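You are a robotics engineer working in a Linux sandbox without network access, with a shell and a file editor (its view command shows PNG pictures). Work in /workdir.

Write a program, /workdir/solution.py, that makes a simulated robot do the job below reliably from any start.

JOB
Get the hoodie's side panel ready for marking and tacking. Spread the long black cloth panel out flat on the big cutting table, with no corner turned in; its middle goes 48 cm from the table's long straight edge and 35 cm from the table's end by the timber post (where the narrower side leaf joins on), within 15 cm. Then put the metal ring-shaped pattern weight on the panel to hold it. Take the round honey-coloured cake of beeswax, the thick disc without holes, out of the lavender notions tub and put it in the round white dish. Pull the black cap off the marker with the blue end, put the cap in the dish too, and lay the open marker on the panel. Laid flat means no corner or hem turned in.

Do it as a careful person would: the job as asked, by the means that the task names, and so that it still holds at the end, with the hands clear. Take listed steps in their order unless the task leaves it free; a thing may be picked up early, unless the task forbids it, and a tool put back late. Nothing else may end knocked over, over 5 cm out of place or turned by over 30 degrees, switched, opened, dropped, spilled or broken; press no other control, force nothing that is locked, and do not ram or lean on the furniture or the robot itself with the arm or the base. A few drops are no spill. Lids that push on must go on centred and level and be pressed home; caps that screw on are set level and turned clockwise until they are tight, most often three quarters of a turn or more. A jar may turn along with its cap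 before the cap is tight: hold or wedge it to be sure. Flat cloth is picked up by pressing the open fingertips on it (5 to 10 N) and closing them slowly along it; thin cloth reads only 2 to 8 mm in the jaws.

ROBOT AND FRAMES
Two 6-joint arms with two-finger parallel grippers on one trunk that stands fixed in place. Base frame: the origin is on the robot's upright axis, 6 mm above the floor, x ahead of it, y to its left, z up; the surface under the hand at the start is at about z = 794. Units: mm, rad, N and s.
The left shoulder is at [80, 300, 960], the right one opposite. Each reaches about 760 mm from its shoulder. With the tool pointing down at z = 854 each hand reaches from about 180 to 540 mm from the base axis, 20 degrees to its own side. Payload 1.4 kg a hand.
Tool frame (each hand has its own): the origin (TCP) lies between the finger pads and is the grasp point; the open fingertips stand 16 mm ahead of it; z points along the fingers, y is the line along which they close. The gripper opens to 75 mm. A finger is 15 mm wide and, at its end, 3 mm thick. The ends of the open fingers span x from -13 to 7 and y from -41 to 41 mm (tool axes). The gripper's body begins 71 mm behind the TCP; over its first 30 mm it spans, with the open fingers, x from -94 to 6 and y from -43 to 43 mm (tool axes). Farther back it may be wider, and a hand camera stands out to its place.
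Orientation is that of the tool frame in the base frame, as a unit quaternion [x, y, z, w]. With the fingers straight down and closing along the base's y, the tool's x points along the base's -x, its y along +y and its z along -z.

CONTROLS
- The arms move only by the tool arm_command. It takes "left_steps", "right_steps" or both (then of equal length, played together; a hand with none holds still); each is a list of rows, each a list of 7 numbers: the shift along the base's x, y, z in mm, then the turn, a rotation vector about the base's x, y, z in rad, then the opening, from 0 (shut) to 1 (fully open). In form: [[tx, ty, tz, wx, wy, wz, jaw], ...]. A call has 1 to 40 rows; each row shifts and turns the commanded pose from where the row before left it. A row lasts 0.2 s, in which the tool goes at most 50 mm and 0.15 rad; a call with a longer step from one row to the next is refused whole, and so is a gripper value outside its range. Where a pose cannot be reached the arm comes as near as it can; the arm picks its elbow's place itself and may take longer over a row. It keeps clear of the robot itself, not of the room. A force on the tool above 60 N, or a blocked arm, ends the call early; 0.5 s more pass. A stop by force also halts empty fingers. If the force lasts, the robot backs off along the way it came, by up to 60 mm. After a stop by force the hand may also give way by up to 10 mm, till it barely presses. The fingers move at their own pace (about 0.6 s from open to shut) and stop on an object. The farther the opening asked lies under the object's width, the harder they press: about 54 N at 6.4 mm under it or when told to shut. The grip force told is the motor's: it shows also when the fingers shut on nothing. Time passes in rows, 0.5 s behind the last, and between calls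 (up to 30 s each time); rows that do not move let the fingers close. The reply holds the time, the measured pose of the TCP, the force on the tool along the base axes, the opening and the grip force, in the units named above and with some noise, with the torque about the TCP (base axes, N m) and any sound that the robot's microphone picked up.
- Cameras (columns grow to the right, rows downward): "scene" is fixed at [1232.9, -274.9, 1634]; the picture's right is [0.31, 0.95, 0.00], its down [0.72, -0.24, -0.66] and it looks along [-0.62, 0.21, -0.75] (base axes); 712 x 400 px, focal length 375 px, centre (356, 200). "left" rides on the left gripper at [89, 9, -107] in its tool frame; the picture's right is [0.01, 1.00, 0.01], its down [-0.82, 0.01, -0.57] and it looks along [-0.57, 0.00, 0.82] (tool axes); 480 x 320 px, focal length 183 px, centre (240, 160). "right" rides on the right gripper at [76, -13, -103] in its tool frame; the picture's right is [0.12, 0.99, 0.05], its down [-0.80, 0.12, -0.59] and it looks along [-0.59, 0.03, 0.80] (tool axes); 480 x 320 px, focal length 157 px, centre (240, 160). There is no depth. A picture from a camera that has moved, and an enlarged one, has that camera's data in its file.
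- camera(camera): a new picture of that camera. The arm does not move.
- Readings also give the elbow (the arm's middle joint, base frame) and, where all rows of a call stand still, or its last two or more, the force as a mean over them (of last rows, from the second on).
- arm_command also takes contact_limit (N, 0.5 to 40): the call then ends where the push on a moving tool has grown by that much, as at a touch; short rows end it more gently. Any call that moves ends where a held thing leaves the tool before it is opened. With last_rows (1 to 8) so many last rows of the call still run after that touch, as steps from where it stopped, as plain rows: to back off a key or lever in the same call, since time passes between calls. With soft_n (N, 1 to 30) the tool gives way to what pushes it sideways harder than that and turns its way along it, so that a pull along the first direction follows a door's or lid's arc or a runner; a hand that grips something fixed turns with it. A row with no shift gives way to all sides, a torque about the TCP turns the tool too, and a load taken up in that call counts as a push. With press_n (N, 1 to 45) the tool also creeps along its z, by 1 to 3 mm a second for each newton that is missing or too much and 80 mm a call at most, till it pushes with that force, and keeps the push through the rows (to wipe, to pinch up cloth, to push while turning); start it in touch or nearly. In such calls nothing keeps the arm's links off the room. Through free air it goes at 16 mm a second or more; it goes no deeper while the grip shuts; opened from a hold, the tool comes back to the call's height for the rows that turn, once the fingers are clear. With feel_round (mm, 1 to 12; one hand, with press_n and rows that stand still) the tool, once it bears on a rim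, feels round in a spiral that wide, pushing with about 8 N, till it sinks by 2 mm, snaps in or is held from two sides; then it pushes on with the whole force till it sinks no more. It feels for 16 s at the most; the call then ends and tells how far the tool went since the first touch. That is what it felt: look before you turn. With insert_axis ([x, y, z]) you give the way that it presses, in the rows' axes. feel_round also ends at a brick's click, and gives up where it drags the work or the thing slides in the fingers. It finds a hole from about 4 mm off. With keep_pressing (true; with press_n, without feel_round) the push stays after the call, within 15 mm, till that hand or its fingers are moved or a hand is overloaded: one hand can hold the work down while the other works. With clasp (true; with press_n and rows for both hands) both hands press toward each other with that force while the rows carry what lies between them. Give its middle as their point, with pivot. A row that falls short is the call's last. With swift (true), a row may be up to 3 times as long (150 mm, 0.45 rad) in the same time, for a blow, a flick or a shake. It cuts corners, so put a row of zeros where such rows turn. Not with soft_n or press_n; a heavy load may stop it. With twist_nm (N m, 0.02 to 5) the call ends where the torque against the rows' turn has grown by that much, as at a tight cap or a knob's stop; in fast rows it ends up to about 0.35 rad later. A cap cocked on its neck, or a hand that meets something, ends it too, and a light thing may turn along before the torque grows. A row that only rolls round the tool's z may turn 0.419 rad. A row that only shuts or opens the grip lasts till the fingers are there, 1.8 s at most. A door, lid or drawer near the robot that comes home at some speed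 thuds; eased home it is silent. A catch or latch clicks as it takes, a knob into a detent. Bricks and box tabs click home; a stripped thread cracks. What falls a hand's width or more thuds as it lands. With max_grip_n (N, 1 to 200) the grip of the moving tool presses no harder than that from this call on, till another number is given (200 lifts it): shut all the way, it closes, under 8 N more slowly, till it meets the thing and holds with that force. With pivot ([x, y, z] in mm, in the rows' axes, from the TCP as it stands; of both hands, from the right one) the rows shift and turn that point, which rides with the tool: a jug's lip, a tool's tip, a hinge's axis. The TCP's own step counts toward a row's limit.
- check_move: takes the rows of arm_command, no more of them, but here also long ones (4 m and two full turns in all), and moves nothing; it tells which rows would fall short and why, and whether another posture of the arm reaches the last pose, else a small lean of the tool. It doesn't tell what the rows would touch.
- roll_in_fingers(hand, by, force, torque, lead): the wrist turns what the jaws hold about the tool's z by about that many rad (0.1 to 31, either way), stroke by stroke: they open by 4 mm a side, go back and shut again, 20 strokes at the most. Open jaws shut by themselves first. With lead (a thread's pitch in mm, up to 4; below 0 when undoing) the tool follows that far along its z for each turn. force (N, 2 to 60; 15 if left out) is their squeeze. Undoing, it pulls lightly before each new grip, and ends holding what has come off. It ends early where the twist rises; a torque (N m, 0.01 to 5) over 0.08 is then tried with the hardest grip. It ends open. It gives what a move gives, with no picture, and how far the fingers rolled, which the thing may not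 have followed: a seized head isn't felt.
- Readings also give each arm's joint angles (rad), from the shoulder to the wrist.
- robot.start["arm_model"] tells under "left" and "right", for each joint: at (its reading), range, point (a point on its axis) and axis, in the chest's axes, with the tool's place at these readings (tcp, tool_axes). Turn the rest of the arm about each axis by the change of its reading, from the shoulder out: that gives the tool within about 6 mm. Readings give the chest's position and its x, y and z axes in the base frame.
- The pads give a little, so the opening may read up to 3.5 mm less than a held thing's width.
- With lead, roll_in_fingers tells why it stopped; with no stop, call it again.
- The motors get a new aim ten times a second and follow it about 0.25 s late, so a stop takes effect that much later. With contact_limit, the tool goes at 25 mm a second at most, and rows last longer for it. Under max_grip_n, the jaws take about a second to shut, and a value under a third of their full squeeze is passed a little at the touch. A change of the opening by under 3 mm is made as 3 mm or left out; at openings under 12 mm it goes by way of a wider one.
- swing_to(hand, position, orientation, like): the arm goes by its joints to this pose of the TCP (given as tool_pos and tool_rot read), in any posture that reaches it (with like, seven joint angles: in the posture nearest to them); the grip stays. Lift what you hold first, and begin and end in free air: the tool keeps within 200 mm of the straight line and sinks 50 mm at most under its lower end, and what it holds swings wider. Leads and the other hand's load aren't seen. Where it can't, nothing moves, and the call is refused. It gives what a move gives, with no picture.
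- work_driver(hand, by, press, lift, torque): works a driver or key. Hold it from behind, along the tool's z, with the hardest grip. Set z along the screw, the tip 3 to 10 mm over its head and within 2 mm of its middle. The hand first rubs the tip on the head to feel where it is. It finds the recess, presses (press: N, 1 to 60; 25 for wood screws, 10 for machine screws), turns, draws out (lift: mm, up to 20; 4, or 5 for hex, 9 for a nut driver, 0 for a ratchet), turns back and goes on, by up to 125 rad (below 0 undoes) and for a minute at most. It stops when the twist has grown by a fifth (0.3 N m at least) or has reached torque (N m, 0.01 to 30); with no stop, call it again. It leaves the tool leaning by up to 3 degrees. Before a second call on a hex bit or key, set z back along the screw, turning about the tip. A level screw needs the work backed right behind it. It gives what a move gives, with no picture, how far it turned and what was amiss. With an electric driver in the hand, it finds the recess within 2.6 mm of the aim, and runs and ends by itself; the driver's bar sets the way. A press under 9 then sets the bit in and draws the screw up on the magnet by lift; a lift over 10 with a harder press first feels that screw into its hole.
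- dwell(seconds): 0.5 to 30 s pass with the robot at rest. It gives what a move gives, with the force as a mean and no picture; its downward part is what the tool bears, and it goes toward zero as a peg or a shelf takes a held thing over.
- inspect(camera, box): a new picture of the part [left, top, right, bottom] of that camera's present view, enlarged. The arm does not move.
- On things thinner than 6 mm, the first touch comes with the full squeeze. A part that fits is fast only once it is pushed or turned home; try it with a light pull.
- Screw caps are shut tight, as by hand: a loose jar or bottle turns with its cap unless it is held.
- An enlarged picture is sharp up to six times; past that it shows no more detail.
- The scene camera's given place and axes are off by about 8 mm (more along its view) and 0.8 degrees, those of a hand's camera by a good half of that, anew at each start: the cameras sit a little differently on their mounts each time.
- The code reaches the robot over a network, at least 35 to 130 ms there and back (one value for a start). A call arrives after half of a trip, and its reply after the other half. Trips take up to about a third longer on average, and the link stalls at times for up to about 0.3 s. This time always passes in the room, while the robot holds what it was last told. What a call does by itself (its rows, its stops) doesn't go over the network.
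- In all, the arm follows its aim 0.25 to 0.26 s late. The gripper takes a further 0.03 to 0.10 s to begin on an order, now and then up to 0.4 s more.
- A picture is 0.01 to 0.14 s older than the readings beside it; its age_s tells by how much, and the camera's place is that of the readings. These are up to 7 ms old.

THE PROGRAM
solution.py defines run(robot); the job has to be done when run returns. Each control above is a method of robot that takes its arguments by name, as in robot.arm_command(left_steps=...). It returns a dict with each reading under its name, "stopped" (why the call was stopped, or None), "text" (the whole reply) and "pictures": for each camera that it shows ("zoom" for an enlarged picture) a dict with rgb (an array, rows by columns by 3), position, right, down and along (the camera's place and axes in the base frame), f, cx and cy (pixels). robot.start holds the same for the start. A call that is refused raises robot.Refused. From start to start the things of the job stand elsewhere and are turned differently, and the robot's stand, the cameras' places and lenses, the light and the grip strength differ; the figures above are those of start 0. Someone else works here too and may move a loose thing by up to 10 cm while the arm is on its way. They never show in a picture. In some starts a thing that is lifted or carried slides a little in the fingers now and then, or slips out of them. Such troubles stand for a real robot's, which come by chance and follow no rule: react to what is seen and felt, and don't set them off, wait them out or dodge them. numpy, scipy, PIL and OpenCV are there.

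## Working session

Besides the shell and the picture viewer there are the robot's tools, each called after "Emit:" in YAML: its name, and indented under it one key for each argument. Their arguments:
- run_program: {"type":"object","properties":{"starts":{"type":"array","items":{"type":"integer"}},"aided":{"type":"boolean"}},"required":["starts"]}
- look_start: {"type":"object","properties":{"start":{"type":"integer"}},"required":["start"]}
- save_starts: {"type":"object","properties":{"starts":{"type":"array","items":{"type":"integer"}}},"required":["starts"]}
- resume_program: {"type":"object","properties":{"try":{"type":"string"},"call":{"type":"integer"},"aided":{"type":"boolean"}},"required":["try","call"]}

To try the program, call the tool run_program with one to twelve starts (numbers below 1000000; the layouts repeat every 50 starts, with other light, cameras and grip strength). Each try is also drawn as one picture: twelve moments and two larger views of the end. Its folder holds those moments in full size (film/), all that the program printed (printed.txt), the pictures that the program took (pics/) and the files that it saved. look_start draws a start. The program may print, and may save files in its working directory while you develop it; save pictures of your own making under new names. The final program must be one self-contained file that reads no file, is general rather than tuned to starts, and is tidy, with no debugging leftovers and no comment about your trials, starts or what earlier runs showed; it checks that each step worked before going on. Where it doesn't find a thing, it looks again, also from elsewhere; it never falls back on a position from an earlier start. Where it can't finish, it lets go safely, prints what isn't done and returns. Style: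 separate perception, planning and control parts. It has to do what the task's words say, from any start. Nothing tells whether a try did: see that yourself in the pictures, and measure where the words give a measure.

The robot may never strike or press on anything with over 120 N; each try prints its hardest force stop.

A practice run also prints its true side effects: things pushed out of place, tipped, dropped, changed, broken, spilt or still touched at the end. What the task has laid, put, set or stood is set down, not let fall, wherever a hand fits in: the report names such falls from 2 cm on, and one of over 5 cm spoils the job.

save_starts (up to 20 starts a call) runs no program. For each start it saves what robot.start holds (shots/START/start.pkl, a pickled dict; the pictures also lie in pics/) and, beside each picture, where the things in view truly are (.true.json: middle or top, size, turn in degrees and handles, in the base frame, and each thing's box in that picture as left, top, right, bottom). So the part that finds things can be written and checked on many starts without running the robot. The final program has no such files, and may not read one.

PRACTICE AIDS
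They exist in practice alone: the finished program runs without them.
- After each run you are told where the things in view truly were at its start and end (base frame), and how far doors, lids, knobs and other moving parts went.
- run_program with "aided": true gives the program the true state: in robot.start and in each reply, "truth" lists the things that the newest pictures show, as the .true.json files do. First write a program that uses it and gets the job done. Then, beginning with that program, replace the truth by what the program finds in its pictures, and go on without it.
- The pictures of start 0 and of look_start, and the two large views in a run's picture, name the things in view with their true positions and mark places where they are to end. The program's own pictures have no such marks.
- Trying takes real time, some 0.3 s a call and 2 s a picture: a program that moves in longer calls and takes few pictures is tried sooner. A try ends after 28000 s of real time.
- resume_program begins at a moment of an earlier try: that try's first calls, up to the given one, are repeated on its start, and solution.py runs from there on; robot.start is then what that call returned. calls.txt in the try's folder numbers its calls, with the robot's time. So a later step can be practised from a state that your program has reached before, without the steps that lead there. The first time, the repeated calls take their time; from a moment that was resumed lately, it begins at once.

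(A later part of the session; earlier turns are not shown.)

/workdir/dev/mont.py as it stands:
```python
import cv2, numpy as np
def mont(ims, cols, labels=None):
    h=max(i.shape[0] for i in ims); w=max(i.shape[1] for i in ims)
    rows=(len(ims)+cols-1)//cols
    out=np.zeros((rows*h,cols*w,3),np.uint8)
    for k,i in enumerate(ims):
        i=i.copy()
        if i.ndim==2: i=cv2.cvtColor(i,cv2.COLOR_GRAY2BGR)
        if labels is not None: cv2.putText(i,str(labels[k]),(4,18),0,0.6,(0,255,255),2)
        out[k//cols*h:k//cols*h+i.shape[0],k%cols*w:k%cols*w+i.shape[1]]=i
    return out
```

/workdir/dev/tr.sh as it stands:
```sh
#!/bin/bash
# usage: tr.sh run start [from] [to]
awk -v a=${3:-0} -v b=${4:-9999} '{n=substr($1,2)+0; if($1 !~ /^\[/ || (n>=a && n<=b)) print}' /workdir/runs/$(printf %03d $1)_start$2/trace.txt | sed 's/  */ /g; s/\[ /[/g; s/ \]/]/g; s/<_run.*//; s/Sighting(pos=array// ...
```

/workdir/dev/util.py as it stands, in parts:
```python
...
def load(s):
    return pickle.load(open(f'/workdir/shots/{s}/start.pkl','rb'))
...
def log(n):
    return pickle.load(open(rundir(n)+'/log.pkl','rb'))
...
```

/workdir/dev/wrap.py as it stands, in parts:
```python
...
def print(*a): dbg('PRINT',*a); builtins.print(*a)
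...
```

Emit:
run_program:
  starts: [24,19]
  aided: true

```text
start 24: the program ran to its end; ended at 208 s after 151 calls; force stops 0; side effects: marker blue is still touched; marker blue/cap is still touched; marker blue lies mostly off the cloth; picture: runs/011_start24/film.png
truly, at the start (base frame, mm): black side panel middle [553.0, -351.0, 805.0], its own corners [[379.0, -307.0, 805.0], [388.0, -419.0, 805.0], [724.0, -389.0, 805.0], [715.0, -277.0, 805.0]], 100% lying open; left end of the cutting table top [770.0, -84.0, 803.0], turned -83.0 degrees; pattern weight middle [494.0, -192.0, 807.0], turned -96.0 degrees; cake of beeswax middle [485.0, 116.0, 815.0], turned -78.0 degrees; sorting dish top [484.0, -23.0, 810.0], turned -102.0 degrees; fabric marker middle [390.0, -233.0, 811.0], turned -84.0 degrees; spool of thread middle [368.0, 288.0, 832.0], turned -89.0 degrees; thread cone middle [391.0, 235.0, 852.0], turned -89.0 degrees; marker cap middle [336.0, -238.0, 811.0], turned -84.0 degrees; spare button middle [334.0, 212.0, 809.0], turned -89.0 degrees; spool of thread middle [417.0, 296.0, 832.0], turned -89.0 degrees; spool of thread middle [430.0, 335.0, 832.0], turned -89.0 degrees; thimble middle [370.0, 187.0, 817.0], turned -89.0 degrees; spare button middle [340.0, 179.0, 808.0], turned -59.0 degrees; thread cone middle [480.0, 306.0, 852.0], turned -89.0 degrees; card of bias binding middle [457.0, 233.0, 812.0], turned -81.0 degrees
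truly, at the end (base frame, mm): black side panel middle [655.0, -137.0, 805.0], its own corners [[528.0, -263.0, 805.0], [628.0, -313.0, 805.0], [774.0, -9.0, 805.0], [674.0, 40.0, 805.0]], 100% lying open; left end of the cutting table top [770.0, -84.0, 803.0], turned -83.0 degrees; pattern weight middle [664.0, -147.0, 810.0], turned -95.0 degrees; cake of beeswax middle [500.0, -23.0, 818.0], turned -61.0 degrees; sorting dish top [489.0, -25.0, 810.0], turned -101.0 degrees; fabric marker middle [406.0, -244.0, 852.0], turned -134.0 degrees; marker cap middle [370.0, -204.0, 851.0], turned -134.0 degrees; sorting dish middle [489.0, -25.0, 821.0], turned -101.0 degrees; chalk pencil middle [460.0, 86.0, 812.0], turned -99.0 degrees; big purple bead middle [441.0, 106.0, 815.0], turned -89.0 degrees; purple bead middle [452.0, 122.0, 812.0], turned -89.0 degrees; purple bead middle [457.0, 135.0, 812.0], turned -88.0 degrees; ribbed plastic tag middle [407.0, 147.0, 809.0], turned -114.0 degrees; purple bead middle [470.0, 147.0, 813.0], turned -79.0 degrees; spare button middle [340.0, 179.0, 808.0], turned -59.0 degrees; thread cone middle [532.0, 147.0, 839.0], turned 47.0 degrees
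CRASH  line 963, in need
    raise Trouble(trouble)
<run_path>.Trouble: stopped in row 4 (left hand): the arm was blocked; the commanded pose is now the measured one

start 19: the program ran to its end; ended at 206 s after 155 calls; force stops 0; side effects: marker blue is still touched; marker blue/cap is still touched; marker blue lies mostly off the cloth; picture: runs/011_start19/film.png
truly, at the start (base frame, mm): black side panel middle [407.0, -540.0, 794.0], its own corners [[248.0, -459.0, 794.0], [231.0, -569.0, 794.0], [565.0, -615.0, 794.0], [582.0, -504.0, 794.0]], 100% lying open; left end of the cutting table top [678.0, -328.0, 793.0], turned -96.0 degrees; pattern weight middle [254.0, -257.0, 796.0], turned 121.0 degrees; cake of beeswax middle [438.0, -50.0, 804.0], turned -131.0 degrees; sorting dish top [389.0, -205.0, 799.0], turned -102.0 degrees; fabric marker middle [258.0, -394.0, 800.0], turned -110.0 degrees; marker cap middle [207.0, -375.0, 800.0], turned -110.0 degrees; spool of thread middle [407.0, 174.0, 821.0], turned -95.0 degrees; spool of thread middle [341.0, 133.0, 821.0], turned -95.0 degrees; spool of thread middle [390.0, 136.0, 821.0], turned -95.0 degrees; sorting dish middle [389.0, -205.0, 811.0], turned -102.0 degrees; spool of thread middle [466.0, 185.0, 821.0], turned -95.0 degrees; thread cone middle [454.0, 139.0, 841.0], turned -95.0 degrees; thread cone middle [358.0, 78.0, 841.0], turned -95.0 degrees; spare button middle [299.0, 62.0, 798.0], turned -95.0 degrees; reel of ribbon middle [521.0, 160.0, 803.0], turned -95.0 degrees
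truly, at the end (base frame, mm): black side panel middle [680.0, -350.0, 794.0], its own corners [[519.0, -272.0, 794.0], [505.0, -383.0, 794.0], [840.0, -420.0, 794.0], [853.0, -309.0, 794.0]], 100% lying open; left end of the cutting table top [678.0, -328.0, 793.0], turned -96.0 degrees; pattern weight middle [668.0, -335.0, 799.0], turned 55.0 degrees; cake of beeswax middle [396.0, -205.0, 808.0], turned -134.0 degrees; sorting dish top [396.0, -202.0, 799.0], turned -103.0 degrees; fabric marker middle [330.0, -325.0, 869.0], turned -135.0 degrees; marker cap middle [293.0, -285.0, 867.0], turned -135.0 degrees; sorting dish middle [396.0, -202.0, 811.0], turned -103.0 degrees; chalk pencil middle [416.0, -73.0, 802.0], turned 87.0 degrees; big purple bead middle [399.0, -52.0, 805.0], turned -95.0 degrees; purple bead middle [411.0, -38.0, 802.0], turned -95.0 degrees; ribbed plastic tag middle [369.0, -8.0, 798.0], turned -120.0 degrees; purple bead middle [418.0, -25.0, 802.0], turned -95.0 degrees; purple bead middle [428.0, -16.0, 802.0], turned -95.0 degrees; spare button middle [305.0, 31.0, 798.0], turned -65.0 degrees; thimble middle [336.0, 35.0, 807.0], turned -95.0 degrees
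CRASH t_short)
    ~~~~^^^^^^^^^^^^^^^^^^^^^^^^^^
  File "solution.py", line 963, in need
    raise Trouble(trouble)
<run_path>.Trouble: an arm fell short of its aim
```

```bash
cd /workdir; for s in 24 19; do W=250 dev/tr.sh 11 $s 125 | grep -e '\] pull' -e '\] cap' -e TEXT -e 'grip<' | sed 's/array//g'; done; dev/tr.sh 11 24 8 40 | grep -e find_panel -e match -e table_end -e push -e find_ring
```

```text
[134] cap [370.1 -203.3 858.9] [-4.9 -3.3 1.6] 1.0230953888495942
[138] t=190 l n=4 [364.5 -200.2 858.5] lag [-2.4 1.3 2.7] [-0.1 0.3 -0.1] o 15.6 grip<take_cap<open_marker
[139] pull 2.0 1.319822072580277 [(([1.2, -0.8, 0.5]), ([-0. , -0.1, 0.])), (([2.3, -1.6, 0.8]), ([-0.2, -0.5, -0.1]))] [372.0, -200.0, 854.0]
[140] pull 4.0 2.980010715404243 [(([-0.2, -0.9, -0.1]), ([0.1, 0. , -0.3])), (([3. , -2.1, 0.3]), ([-0.3, -0.4, -0.4]))] [371.0, -199.0, 854.0]
[141] pull 6.0 4.5579211757074685 [(([-1.4, -0.9, -0.8]), ([0.2, 0.2, -0.4])), (([3.3, -2.9, -0.1]), ([-0.4, -0.3, -0.6]))] [372.0, -200.0, 853.0]
[142] pull 8.0 6.214525386029073 [(([-2.2, -0.2, -2.9]), ([0.3, 0.5, -0.4])), (([3.3, -3.7, -0.7]), ([-0.5, -0.2, -0.7]))] [371.0, -200.0, 852.0]
[143] pull 10.0 7.077806276443976 [(([-2.9, -0.1, -2.4]), ([0.5, 0.6, -0.5])), (([3.7, -3.8, -0.4]), ([-0.6, -0.2, -0.8]))] [372.0, -200.0, 853.0]
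[144] pull 12.0 8.163293175186782 [(([-3.4, 0.5, -2.4]), ([0.6, 0.7, -0.7])), (([3.7, -4.2, -0.1]), ([-0.4, -0.3, -0.9]))] [371.0, -199.0, 853.0]
[145] pull 14.0 9.17418855833805 [(([-4.4, 0.6, -3.8]), ([0.6, 0.7, -0.7])), (([3.8, -4.5, -0.3]), ([-0.6, -0.5, -0.9]))] [371.0, -199.0, 852.0]
[146] pull 16.0 10.15097880631467 [(([-5.4, 1.2, -3.4]), ([1. , 1.3, -0.7])), (([3.6, -4.5, -0.5]), ([-0.5, -0.3, -0.9]))] [371.0, -199.0, 853.0]
[147] pull 18.0 10.80733596613458 [(([-5.8, 0.9, -3.9]), ([0.9, 1.1, -0.7])), (([4.1, -4.9, -0.8]), ([-0.7, -0.2, -1.2]))] [371.0, -199.0, 852.0]
[148] pull 20.0 11.739655248915428 [(([-6.7, 1.4, -5.4]), ([1. , 1.5, -0.9])), (([3.7, -5.2, -1.9]), ([-0.8, -0.1, -1.2]))] [370.0, -199.0, 851.0]
[149] pull 22.0 12.972682843539793 [(([-7.8, 1.8, -4.8]), ([1. , 1.5, -0.9])), (([3.8, -5.4, -1.4]), ([-0.6, -0.1, -1.1]))] [370.0, -199.0, 852.0]
[150] pull 24.0 14.009922898081687 [(([-8.2, 2. , -5.]), ([1.1, 1.5, -0.9])), (([4.3, -5.8, -1.1]), ([-0.7, -0.2, -1.3]))] [370.0, -199.0, 852.0]
[151] TEXT ['stopped in row 4 (left hand): the arm was blocked; the commanded pose is now the measured one']
[130] t=166 r n=4 [287.3 -392.4 806.2] lag [4.9 1.7 9.9] [1. -1.1 0.1] o 13.9 grip<take<open_marker
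[139] cap [288.1 -307.4 881.6] [-11.9 -32.4 17.] 0.01570546533173605
[143] t=189 l n=4 [284.4 -305. 880.8] lag [2.4 -0.5 4.1] [-0.7 0. -0.1] o 15.3 grip<take_cap<open_marker
[144] pull 2.0 0.7211350053798801 [(([-2.1, 0.5, -0.4]), ([0.3, 0.2, -0.3])), (([-1.1, 0.4, -0.4]), ([-0.1, -0.2, -0.4]))] [292.0, -286.0, 866.0]
[145] pull 4.0 1.1554446316999518 [(([-2.5, -0.7, -1.1]), ([-0. , -0. , -0.5])), (([-1.3, -1.2, -0.9]), ([-0.5, -0.2, -0.5]))] [293.0, -287.0, 865.0]
[146] pull 6.0 2.6809322047132773 [(([-4.3, -0.9, -2.4]), ([-0.1, 0.1, -0.7])), (([-1.8, -2.3, -1.9]), ([-0.8, -0.2, -0.7]))] [292.0, -287.0, 864.0]
[147] pull 8.0 4.139178121311209 [(([-5.2, 0.4, -2.2]), ([0.4, 0.4, -0.7])), (([-2.1, -2.4, -2.3]), ([-0.8, 0.1, -0.9]))] [292.0, -286.0, 865.0]
[148] pull 10.0 5.218785916305585 [(([-6.1, 1.5, -0.8]), ([0.8, 0.4, -0.8])), (([-1.8, -1.7, -1.]), ([-0.5, -0.2, -0.6]))] [292.0, -285.0, 866.0]
[149] pull 12.0 5.682044545164203 [(([-6.4, 1. , -1.]), ([0.8, 0.4, -0.8])), (([-1.5, -2.3, -1.2]), ([-0.7, -0.2, -0.7]))] [292.0, -285.0, 866.0]
[150] pull 14.0 6.7211331859209915 [(([-6.9, 0.5, -1.2]), ([0.5, 0.5, -1.])), (([-1.1, -3.4, -1.5]), ([-1.1, -0.3, -0.7]))] [293.0, -286.0, 866.0]
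[151] pull 16.0 7.528865543210571 [(([-7.7, 0.6, -2.1]), ([0.6, 0.7, -1.1])), (([-1. , -3.6, -1.5]), ([-1.2, -0.2, -0.7]))] [293.0, -286.0, 866.0]
[152] pull 18.0 8.199530515643687 [(([-8.3, 1.1, -0.6]), ([0.8, 0.8, -1.3])), (([-0.8, -3.3, -1.]), ([-1. , -0.3, -0.7]))] [293.0, -285.0, 867.0]
[153] pull 20.0 9.225227322588081 [(([-9.3, 1.2, -1.8]), ([0.7, 0.8, -1.3])), (([-0.8, -3.7, -1.6]), ([-1.3, -0.3, -0.8]))] [293.0, -285.0, 866.0]
[154] pull 22.0 10.187264671897026 [(([-10.1, 1.8, -1.7]), ([1. , 0.8, -1.5])), (([-0.7, -3.6, -1.3]), ([-1.2, -0.3, -0.9]))] [293.0, -285.0, 867.0]
[155] TEXT ["left hand out of reach, approached as far as the arm can: row 4 (row 4: the arm would meet the robot's body; short by 4.0 mm and 0.017 rad)"]
[19] match_panel (array([558.2, -364.5, 795.]), 1, 352, 38968)
[20] match_panel (array([534.3, -370.7, 795.]), 5, 352, 38968)
[22] find_panel (array([554.1, -364.9, 795.]), 5, 352, 38944)
[23] find_table_end [809.1 273.2 794.]
[24] find_panel (array([554.1, -364.9, 795.]), 5, 352, 38936)
[26] find_ring ([496. , -200.3, 802.])
[28] match_panel (array([555.9, -360.8, 795.]), 3, 352, 38936)
[34] t=48 r n=5 [553.7 -359.6 822.4] lag [31.9 -4.5 29.7] [-1.2 -8. -0.9] o 66.0 push<drag<spread_panel
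[36] t=58 r n=41 [652.4 -143.3 822.4] lag [24.9 -1.2 42.3] [1.7 -6.6 -0.5] o 65.8 push<drag<spread_panel
[40] find_panel (array([656.9, -144. , 808.5]), 65, 351, 38660)
 self.play({arm: [arm.chain.pushing(aims[arm], (force - less) * signs[arm] * direction)
```

```bash
cd /workdir; ls runs/011_start24/film; cd dev; python - <<'E'
from util import *
ims=[]
for s in (24,19):
    f=cv2.imread(f'../runs/011_start{s}/film.png'); ims.append(f[600:])
cv2.imwrite('../view/a.png',mont(ims,1))
for s in (24,19):
    L=pickle.load(open(f'../runs/011_start{s}/log.pkl','rb'))
    for t,r in L[-13::3]: print([r[h+k] for h in('left','right') for k in('_wrist_force','_torque','_opening','_grasp_force')])
E
```

```text
00_0s.png
01_9s.png
02_32s.png
03_36s.png
04_48s.png
05_66s.png
06_83s.png
07_94s.png
08_122s.png
09_144s.png
10_185s.png
11_208s.png
[[-0.4, 1.0, 0.3], [0.02, -0.03, -0.02], 15.6, 41.7, [-2.2, 2.0, 0.1], [0.01, -0.03, -0.01], 14.0, 50.8]
[[-0.9, 1.5, -0.2], [0.02, 0.01, -0.05], 15.6, 41.5, [-3.3, 4.5, 3.1], [0.05, 0.1, 0.01], 14.0, 51.1]
[[3.8, -2.9, -0.3], [-0.09, 0.05, -0.07], 15.6, 41.8, [-5.8, 8.9, -3.5], [0.0, -0.09, 0.05], 14.0, 51.2]
[[5.6, -7.5, 0.3], [-0.09, -0.02, -0.02], 15.6, 41.5, [-10.7, 13.4, -1.7], [0.04, -0.06, 0.08], 14.0, 51.0]
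[[-1.1, 1.1, 0.1], [-0.1, 0.05, -0.04], 15.6, 41.2, [-0.5, -0.4, -0.7], [0.03, -0.1, 0.15], 14.0, 51.5]
[[3.9, -7.0, 1.1], [-0.01, 0.0, 0.01], 15.3, 40.4, [1.5, -1.9, -2.1], [-0.06, 0.0, -0.07], 13.7, 54.3]
[[2.5, 0.6, 0.5], [-0.09, -0.07, -0.04], 15.3, 40.9, [-1.2, 3.2, -0.5], [0.14, 0.12, 0.06], 13.7, 54.5]
[[8.9, -9.3, -0.3], [-0.05, 0.05, -0.14], 15.3, 40.8, [-5.9, 3.6, -0.5], [0.16, 0.11, 0.24], 13.7, 53.5]
[[9.9, -10.4, 0.6], [-0.08, -0.05, -0.08], 15.3, 40.5, [-9.5, 11.1, -0.7], [0.14, 0.12, 0.18], 13.7, 54.3]
[[6.6, -2.2, 0.9], [-0.05, 0.07, -0.15], 15.3, 39.8, [-13.4, 17.0, -0.4], [0.14, 0.22, 0.24], 13.7, 53.9]
```

View /workdir/view/a.png

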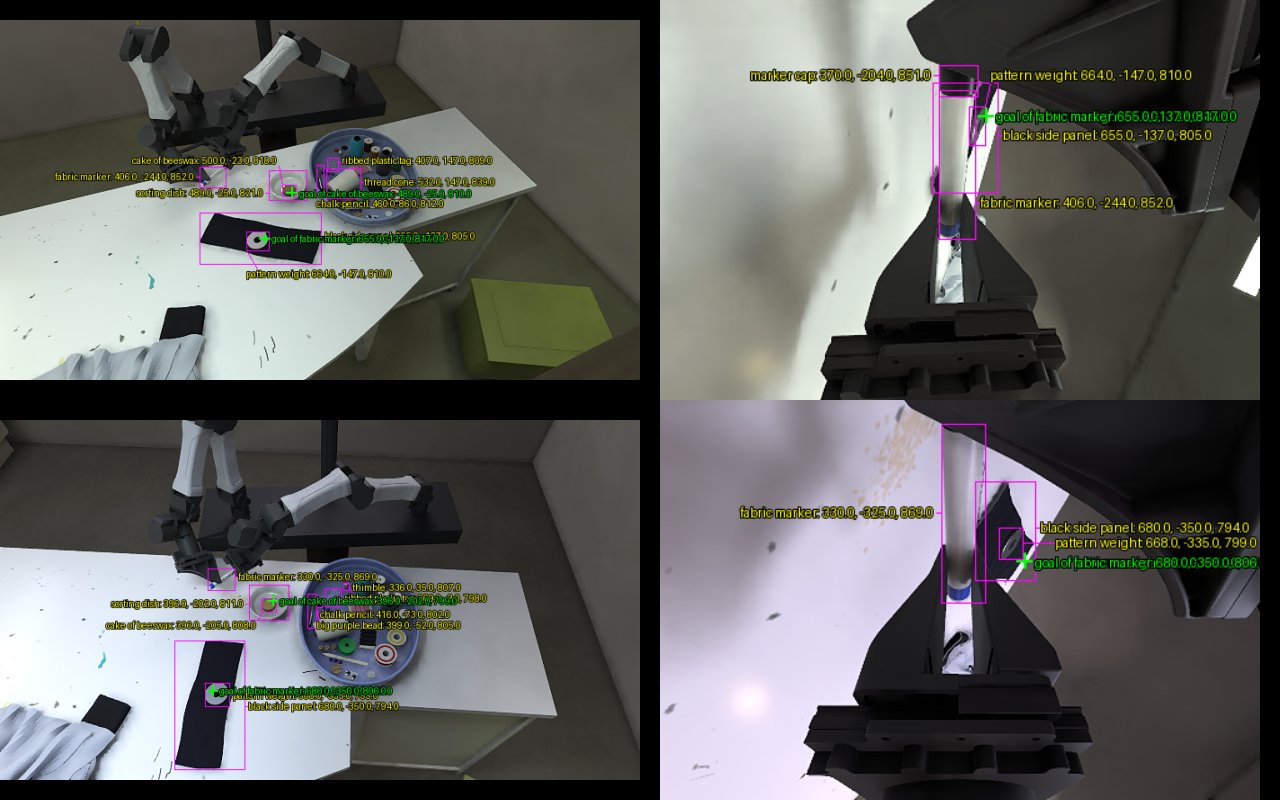

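```bash
cd /workdir && wc -l src/*.py && cat src/10_base.py
```

```text
  252 src/10_base.py
  127 src/20_view.py
  341 src/30_find.py
  229 src/40_plan.py
  208 src/50_control.py
  388 src/60_job.py
 1545 total
"""Gets a hoodie's side panel ready for marking and tacking, with a two-armed robot.

The panel is slid flat to its place and weighted with the ring, the beeswax goes into the dish,
and the marker is uncapped: its cap goes into the dish, the open marker onto the panel.

Parts: geometry and robot model, perception, planning, control, and the job itself.
Lengths are in mm, angles in rad and forces in N, all in the robot's base frame.
"""
import itertools
from dataclasses import dataclass, replace
from typing import Callable, NamedTuple

import cv2
import numpy as np
from scipy import ndimage
from scipy.optimize import least_squares
from scipy.spatial.transform import Rotation

DEG = np.pi / 180
UP = np.array([0.0, 0.0, 1.0])

# What the job asks for.
GOAL_FROM_EDGE, GOAL_FROM_END, GOAL_TOLERANCE = 480.0, 350.0, 150.0

# Nominal sizes of the furniture and the things.
TABLE_Z = 794.0
LEAF_WIDTH = 480.0
PANEL_LENGTH, PANEL_WIDTH = 337.0, 112.0
RING_RADIUS, RING_HOLE, RING_HEIGHT = 31.0, 10.5, 8.0
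WAX_RADIUS, WAX_TOP_RADIUS, WAX_HEIGHT = 22.0, 20.8, 16.0
DISH_RADIUS, DISH_HEIGHT, DISH_FLOOR = 58.5, 36.0, 7.0
TUB_HEIGHT, TUB_FLOOR = 52.0, 4.0
MARKER_RADIUS, MARKER_LENGTH, CAP_RADIUS, CAP_LENGTH = 7.5, 127.0, 8.0, 38.0
BAND_TO_END, BAND_TO_CAP = 9.0, 90.0      # from the middle of the marker's blue band


# ======================================================================================
# Geometry and robot model
# ======================================================================================

def norm(vector):
    return float(np.linalg.norm(vector))


def unit(vector):
    return np.asarray(vector, float) / norm(vector)


def flat(vector):
    """The horizontal part of a vector, or of an array of vectors."""
    return np.asarray(vector, float) * [1, 1, 0]


def at_height(point, z):
    return flat(point) + z * UP


def heading(yaw):
    return np.array([np.cos(yaw), np.sin(yaw), 0.0])


COMPASS = np.array([heading(yaw) for yaw in np.arange(0, 360, 7.5) * DEG])


def yaw_of(vector):
    return float(np.arctan2(vector[1], vector[0]))


def wrap(angle, period=2 * np.pi):
    return (angle + period / 2) % period - period / 2


def turn(rotation_vector):
    return cv2.Rodrigues(np.asarray(rotation_vector, float))[0]


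def turn_of(matrix):
    return Rotation.from_matrix(matrix).as_rotvec()


def angle_about(axis, start, end):
    """The signed angle about a unit axis from one vector to another."""
    return float(np.arctan2(np.linalg.det([axis, start, end]),
                            start @ end - (start @ axis) * (end @ axis)))


def attitude(yaw, tilt=0.0, roll=0.0):
    """Tool axes for fingers that point down, tilted toward the heading and rolled about it.

    The hand's camera is then behind the fingers and looks along the heading.
    """
    return turn(yaw * UP) @ turn([roll, 0, 0]) @ turn([0, -tilt, 0]) @ np.diag([-1.0, 1.0, -1.0])


class Pose(NamedTuple):
    """Where the TCP is and how the tool's axes lie."""
    pos: np.ndarray
    rot: np.ndarray

    @classmethod
    def putting(cls, tool_point, place, rot):
        """The pose in which a point of the tool lies at a place."""
        return cls(place - rot @ tool_point, rot)

    def shifted(self, shift):
        return Pose(self.pos + shift, self.rot)

    def raised_to(self, z):
        return Pose(at_height(self.pos, max(z, self.pos[2])), self.rot)

    def carry(self, tool_points):
        return self.pos + tool_points @ self.rot.T

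    def local(self, points):
        return (points - self.pos) @ self.rot

    def line_to(self, end, pace):
        """Poses along the straight way to another pose, at most `pace` apart."""
        shift, twist = end.pos - self.pos, turn_of(end.rot @ self.rot.T)
        count = int(max(norm(shift) / pace, norm(twist) / 0.12)) + 1
        return [Pose(self.pos + part * shift, turn(part * twist) @ self.rot)
                for part in np.arange(1, count + 1) / count]


def box(xs, ys, zs):
    return np.array(list(itertools.product(xs, ys, zs)), float)


MAX_OPENING = 75.0
FINGERTIP = 16.0                          # how far the fingertips stand ahead of the TCP
# Cross-sections of a finger in the tool frame: z, least x, greatest x, thickness.
FINGER_SECTIONS = ((16, -5, 6, 2.5), (-11, -30, 6, 9), (-34, -52, 6, 17), (-50, -97, 6, 24),
                   (-66, -97, 6, 24))


def finger_parts(opening, side):
    """The convex pieces of one finger (side -1 or 1), as corner points in the tool frame."""
    sections = [box((back, front), (side * opening / 2, side * (opening / 2 + thick)), (z,))
                for z, back, front, thick in FINGER_SECTIONS]
    return [np.vstack(pair) for pair in zip(sections, sections[1:])]


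def hand_parts(opening):
    """The convex pieces of a hand without its camera."""
    return [*finger_parts(opening, -1), *finger_parts(opening, 1),
            box((-97, 6), (-46, 46), (-58, -86)), box((-90, -14), (-30, 30), (-86, -135)),
            box((-120, 0), (-45, 45), (-135, -200))]


CAMERA_PARTS = [box((74, 106), (-24, 24), (-100, -130)), box((-14, 80), (-14, 14), (-116, -130))]
JOINT_STIFFNESS = np.array([80e3, 80e3, 80e3, 10e3, 10e3, 10e3])      # N mm per rad


def edge_points(parts, count=5):
    """Points along all edges and diagonals of convex parts."""
    return np.vstack([np.linspace(a, b, count) for part in parts
                      for a, b in itertools.combinations(part, 2)])


def hand_points(opening):
    return np.unique(edge_points(hand_parts(opening) + CAMERA_PARTS).round(1), axis=0)


class Chain:
    """Kinematics of one arm: a yaw joint, three pitch joints, a side joint and a roll joint."""

    def __init__(self, model, chest):
        self.used = [i for i, axis in enumerate(model["axis"]) if np.any(axis)]
        self.rest, self.limits, points, axes = (np.array(model[key], float)[self.used]
                                                for key in ("at", "range", "point", "axis"))
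        self.points = points + chest
        self.axes = axes / np.linalg.norm(axes, axis=1, keepdims=True)
        self.tcp = np.array(model["tcp"]) + chest
        self.tool = Rotation.from_matrix(np.transpose(model["tool_axes"])).as_matrix()
        along = (self.points[4] - self.points[5]) @ self.axes[5]
        self.wrist = self.points[5] + along * self.axes[5]
        self.foot = self.points[0]

    def links(self, joints):
        """The joints' points and axes, the TCP and the tool's axes at these joint angles."""
        rot, shift, points, axes = np.eye(3), np.zeros(3), [], []
        for point, axis, angle in zip(self.points, self.axes, joints - self.rest):
            points.append(rot @ point + shift)
            axes.append(rot @ axis)
            rot = rot @ turn(axis * angle)
            shift = points[-1] - rot @ point
        return np.array(points), np.array(axes), rot @ self.tcp + shift, rot @ self.tool

    def pose(self, joints):
        return Pose(*self.links(joints)[2:])

    def jacobian(self, joints):
        points, axes, tcp, _ = self.links(joints)
        return np.hstack([np.cross(axes, tcp - points), axes]).T

    def reaches(self, *poses):
        """Whether all these poses can be taken with some room left in every joint."""
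        return all(self.solve(pose, 0.06) is not None for pose in poses)

    def within_reach(self, pose):
        """The pose itself, or the nearest reachable one toward the middle of the arm's range."""
        middle = self.foot + 330 * unit(flat(pose.pos - self.foot))
        way = Pose(at_height(middle, min(pose.pos[2], 990)), pose.rot)
        return next((p for p in [pose, *pose.line_to(way, 3)] if self.reaches(p)), None)

    def swing(self, start, end, pace):
        """Poses along the way by the joints from one pose to another; None if out of reach."""
        first, last = self.solve(start), self.solve(end)
        if first is None or last is None:
            return None
        poses = [start]
        count = int(max(norm(last - first) / 0.1, 1.2 * norm(end.pos - start.pos) / pace)) + 1
        for joints in np.linspace(first, last, count + 1)[1:]:
            poses += poses[-1].line_to(self.pose(joints), pace)
        return poses[1:]

    def pushing(self, pose, force):
        """The pose to ask for, so that the soft joints rest in this pose under this push."""
        joints = self.solve(pose)
        if joints is None:
            return None
        return self.pose(joints + force @ self.jacobian(joints)[:3] / JOINT_STIFFNESS)

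    def solve(self, pose, margin=0.0):
        """Elbow-up joint angles for a tool pose, or None if it is out of reach."""
        pos, rot = pose
        _, shoulder, elbow, forearm_end = self.points[:4]
        yaw_axis, pitch_axis, _, _, side_axis, roll_axis = self.axes
        wrist = pos + rot @ self.tool.T @ (self.wrist - self.tcp)
        yaw = angle_about(yaw_axis, self.wrist - self.foot, wrist - self.foot)
        undo = turn(-yaw * yaw_axis)
        wrist, change = self.foot + undo @ (wrist - self.foot), undo @ rot @ self.tool.T

        side_at_rest = angle_about(side_axis, pitch_axis, roll_axis)
        spread = np.arccos(np.clip(pitch_axis @ change @ roll_axis, -1, 1))
        side = np.copysign(spread, side_at_rest) - side_at_rest
        swung = turn(side * side_axis)
        pitch = angle_about(pitch_axis, swung @ roll_axis, change @ roll_axis)
        pitched = turn(pitch * pitch_axis)
        roll = angle_about(roll_axis, side_axis, swung.T @ pitched.T @ change @ side_axis)

        span = wrist - pitched @ (self.wrist - forearm_end) - shoulder
        upper, fore = elbow - shoulder, forearm_end - elbow
        cosine = (span @ span - upper @ upper - fore @ fore) / (2 * norm(upper) * norm(fore))
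        if abs(cosine) > np.cos(5 * margin):
            return None
        bend = np.arccos(cosine) - angle_about(pitch_axis, upper, fore)
        lift = angle_about(pitch_axis, upper + turn(bend * pitch_axis) @ fore, span)
        joints = self.rest + [yaw, lift, bend, pitch - lift - bend, side, roll]
        inside = (joints > self.limits[:, 0] + margin) & (joints < self.limits[:, 1] - margin)
        return joints if inside.all() else None
```

```bash
cd /workdir && cat src/50_control.py
```

```text
# ======================================================================================
# Control
# ======================================================================================

class Trouble(Exception):
    """A step did not go as it should; the message tells what was seen or felt."""


def need(result, trouble):
    """Passes a result on; where there is none, raises this trouble."""
    if not result:
        raise Trouble(trouble)
    return result


class Arm:
    """One arm with its hand. Its joints are soft, so the pose it aims at is kept track of."""

    def __init__(self, rig, name):
        self.rig, self.name = rig, name
        start = rig.readings
        self.chain = Chain(start["arm_model"][name], np.array(start["chest position"]))
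        self.aim, self.jaw = self.pose, min(self.opening, MAX_OPENING)
        self.held_width = None
        self.load = np.zeros((0, 3))      # points of the held thing, in the tool frame
        self.camera_shift = None

    def reading(self, key):
        return np.array(self.rig.readings[f"{self.name}_{key}"], float)

    @property
    def pose(self):
        return Pose(self.reading("tool_pos"), Rotation.from_quat(self.reading("tool_rot")).as_matrix())

    @property
    def opening(self):
        return float(self.reading("opening"))

    def body(self):
        """Points of the hand and of what it holds, in the tool frame."""
        hand = hand_points(max(self.opening, self.jaw))
        return np.vstack([hand, self.load]) if self.held_width else hand

    def play(self, poses, **options):
        self.rig.play({self: poses}, **options)

    def line(self, pose, pace=30.0):
        self.play(pose and self.aim.line_to(pose, pace))

    def move(self, pose, pace=12.0):
        """A straight move that ends in this pose itself, by aiming off as much as the arm sags."""
        now = self.pose
        aim = Pose(self.aim.pos + pose.pos - now.pos, pose.rot @ now.rot.T @ self.aim.rot)
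        if self.chain.solve(aim, 0.02) is None:
            aim = self.chain.within_reach(aim)
        self.play(aim and self.aim.line_to(aim, pace))

    def settle(self, pose, tolerance=2.0):
        for _ in range(4):
            self.move(pose)
            if norm(self.pose.pos - pose.pos) < tolerance:
                return

    def touch_down(self, pose, early, late):
        """Lowers the hand onto a pose, feeling from `early` above it to `late` below it.

        The hand has touched when it stays behind its sinking aim; tells whether it has.
        """
        self.move(pose.shifted((early + 12) * UP))
        self.move(pose.shifted(early * UP), 6.0)
        return self.sink(pose, late)

    def sink(self, pose, late):
        free_lag, borne = self.pose.pos[2] - self.aim.pos[2], 0.0
        while self.pose.pos[2] > pose.pos[2] - late:
            before = self.pose.pos
            self.line(Pose(self.aim.pos + 0.7 * flat(pose.pos - before) - 5 * UP,
                           turn(0.5 * turn_of(pose.rot @ self.pose.rot.T)) @ self.aim.rot), 6.0)
            lag = self.pose.pos[2] - self.aim.pos[2]
            if before[2] - self.pose.pos[2] > 3:
                free_lag = lag
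            borne = lag - free_lag
            if borne > 8 and lag > 12:
                return True
        return False

    def ease(self):
        """Lets up on what the hand stands on."""
        self.line(self.aim.shifted(6 * UP))

    def lift_off(self, height):
        """Takes the load off the fingertips where they are, then rises."""
        here = self.pose
        self.play(self.aim.line_to(here, 10.0) + here.line_to(here.shifted(8 * UP), 8.0))
        self.move(self.chain.within_reach(here.shifted(height * UP)) or here)

    def push(self, poses, force, pace=8.0):
        """Goes through the poses while pushing on what the hand touches with this force."""
        aims = [self.aim]
        for pose in poses:
            aim = self.chain.pushing(pose, force)
            if aim is None:
                raise Trouble(f"the {self.name} hand cannot push there")
            aims += aims[-1].line_to(aim, pace)
        self.play(aims[1:])

    def open_to(self, opening):
        self.jaw, self.held_width = min(opening, MAX_OPENING), None
        self.play([self.aim])

    def grip(self, width, force):
        """Shuts the fingers; tells whether they hold something of about this width."""
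        self.jaw = 0.0
        self.play([self.aim] * 4, max_grip_n=force)
        if not width - 5 < self.opening < width + 4:
            return False
        self.held_width = self.opening
        return True


class Rig:
    """The robot: its latest readings, its two arms and its cameras."""

    def __init__(self, robot):
        self.robot, self.readings = robot, robot.start
        self.arms = self.left, self.right = Arm(self, "left"), Arm(self, "right")
        self.scene_camera = View.of(robot.start["pictures"]["scene"])
        self.scene_shift = np.zeros(3)

    def other(self, arm):
        return self.left if arm is self.right else self.right

    def play(self, ways, **options):
        """Aims each of these arms at its poses one after the other, a row each."""
        for arm, poses in ways.items():
            need(poses and all(poses), f"the {arm.name} hand cannot reach there")
        for first in range(0, max(map(len, ways.values())), 40):
            steps = {}
            for arm, poses in ways.items():
                aims = [arm.aim, *poses[first:first + 40]]
                steps[f"{arm.name}_steps"] = [
                    [*map(float, [*(b.pos - a.pos), *turn_of(b.rot @ a.rot.T), arm.jaw / MAX_OPENING])]
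                    for a, b in zip(aims, aims[1:])]
            try:
                self.readings = self.robot.arm_command(**steps, **options)
            except self.robot.Refused as refusal:
                raise Trouble(f"a move was refused: {refusal}") from refusal
            cut_short = self.readings["stopped"] or (
                "out of reach" in self.readings["text"] and "an arm fell short of its aim")
            for arm, poses in ways.items():
                arm.aim = arm.pose if cut_short else poses[first:first + 40][-1]
            for arm in self.arms:
                if arm.held_width and arm.opening < 0.6 * arm.held_width:
                    arm.held_width = None
                    raise Trouble(f"a thing has slipped out of the {arm.name} hand")
            need(not cut_short, cut_short)

    def pull_apart(self, puller, holder, direction):
        """Pulls harder and harder with both hands, until what they hold comes apart."""
        starts = {arm: arm.pose for arm in (puller, holder)}
        aims = {arm: arm.aim for arm in starts}
        signs = {puller: 1, holder: -1}
        for force in np.arange(2.0, 33.0, 2.0):
            self.play({arm: [arm.chain.pushing(aims[arm], (force - less) * signs[arm] * direction)
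                             for less in (1.5, 1.0, 0.5, 0.0)] for arm in starts})
            parted = sum(signs[arm] * (arm.pose.pos - starts[arm].pos) for arm in starts) @ direction
            dbg('pull', force, parted, [(arm.pose.pos - starts[arm].pos, turn_of(arm.pose.rot @ starts[arm].rot.T) / DEG) for arm in starts], TRUTH['marker cap']['centre'])
            if parted > 25:
                break
        ends = {arm: aims[arm].shifted(40 * signs[arm] * direction * (parted > 25)) for arm in starts}
        ways = {arm: arm.aim.line_to(ends[arm], 10.0) for arm in starts}
        count = max(map(len, ways.values()))
        self.play({arm: way + way[-1:] * (count - len(way)) for arm, way in ways.items()})
        need(parted > 25, "the cap does not come off")

    def mask_arms(self, view, carrier=None):
        for arm in self.arms:
            parts = [arm.pose.carry(part) for part in hand_parts(arm.opening)]
            if arm is not carrier:
                joints = arm.chain.links(arm.reading("joint angles")[arm.chain.used])[0]
                girth = box(*[(-35, 35)] * 3)
                parts += [arm.pose.carry(part) for part in CAMERA_PARTS]
                parts += [np.vstack([a + girth, b + girth]) for a, b in zip(joints, joints[1:5])]
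            view.hide(parts, 3 if arm is carrier else 20)
        return view

    def hand_view(self, arm):
        view = View.of(self.robot.camera(camera=arm.name)["pictures"][arm.name])
        if arm.camera_shift is not None:
            view.origin += arm.pose.rot @ arm.camera_shift
        return self.mask_arms(view, arm)

    def scene_view(self, near=None, half_size=0.0):
        """The scene camera's view, or the part of it around a place, enlarged."""
        if near is None:
            picture = self.robot.camera(camera="scene")["pictures"]["scene"]
        else:
            camera, near = self.scene_camera, near - self.scene_shift
            size = np.array(camera.hidden.shape[::-1])
            half = np.array([1.2, 1.0]) * half_size * camera.focal / camera.depth(near)
            middle = np.clip(camera.project(near), half, size - half)
            frame = np.concatenate([middle - half, middle + half]).astype(int).tolist()
            picture = self.robot.inspect(camera="scene", box=frame)["pictures"]["zoom"]
        view = View.of(picture)
        view.origin += self.scene_shift
        return self.mask_arms(view)
```

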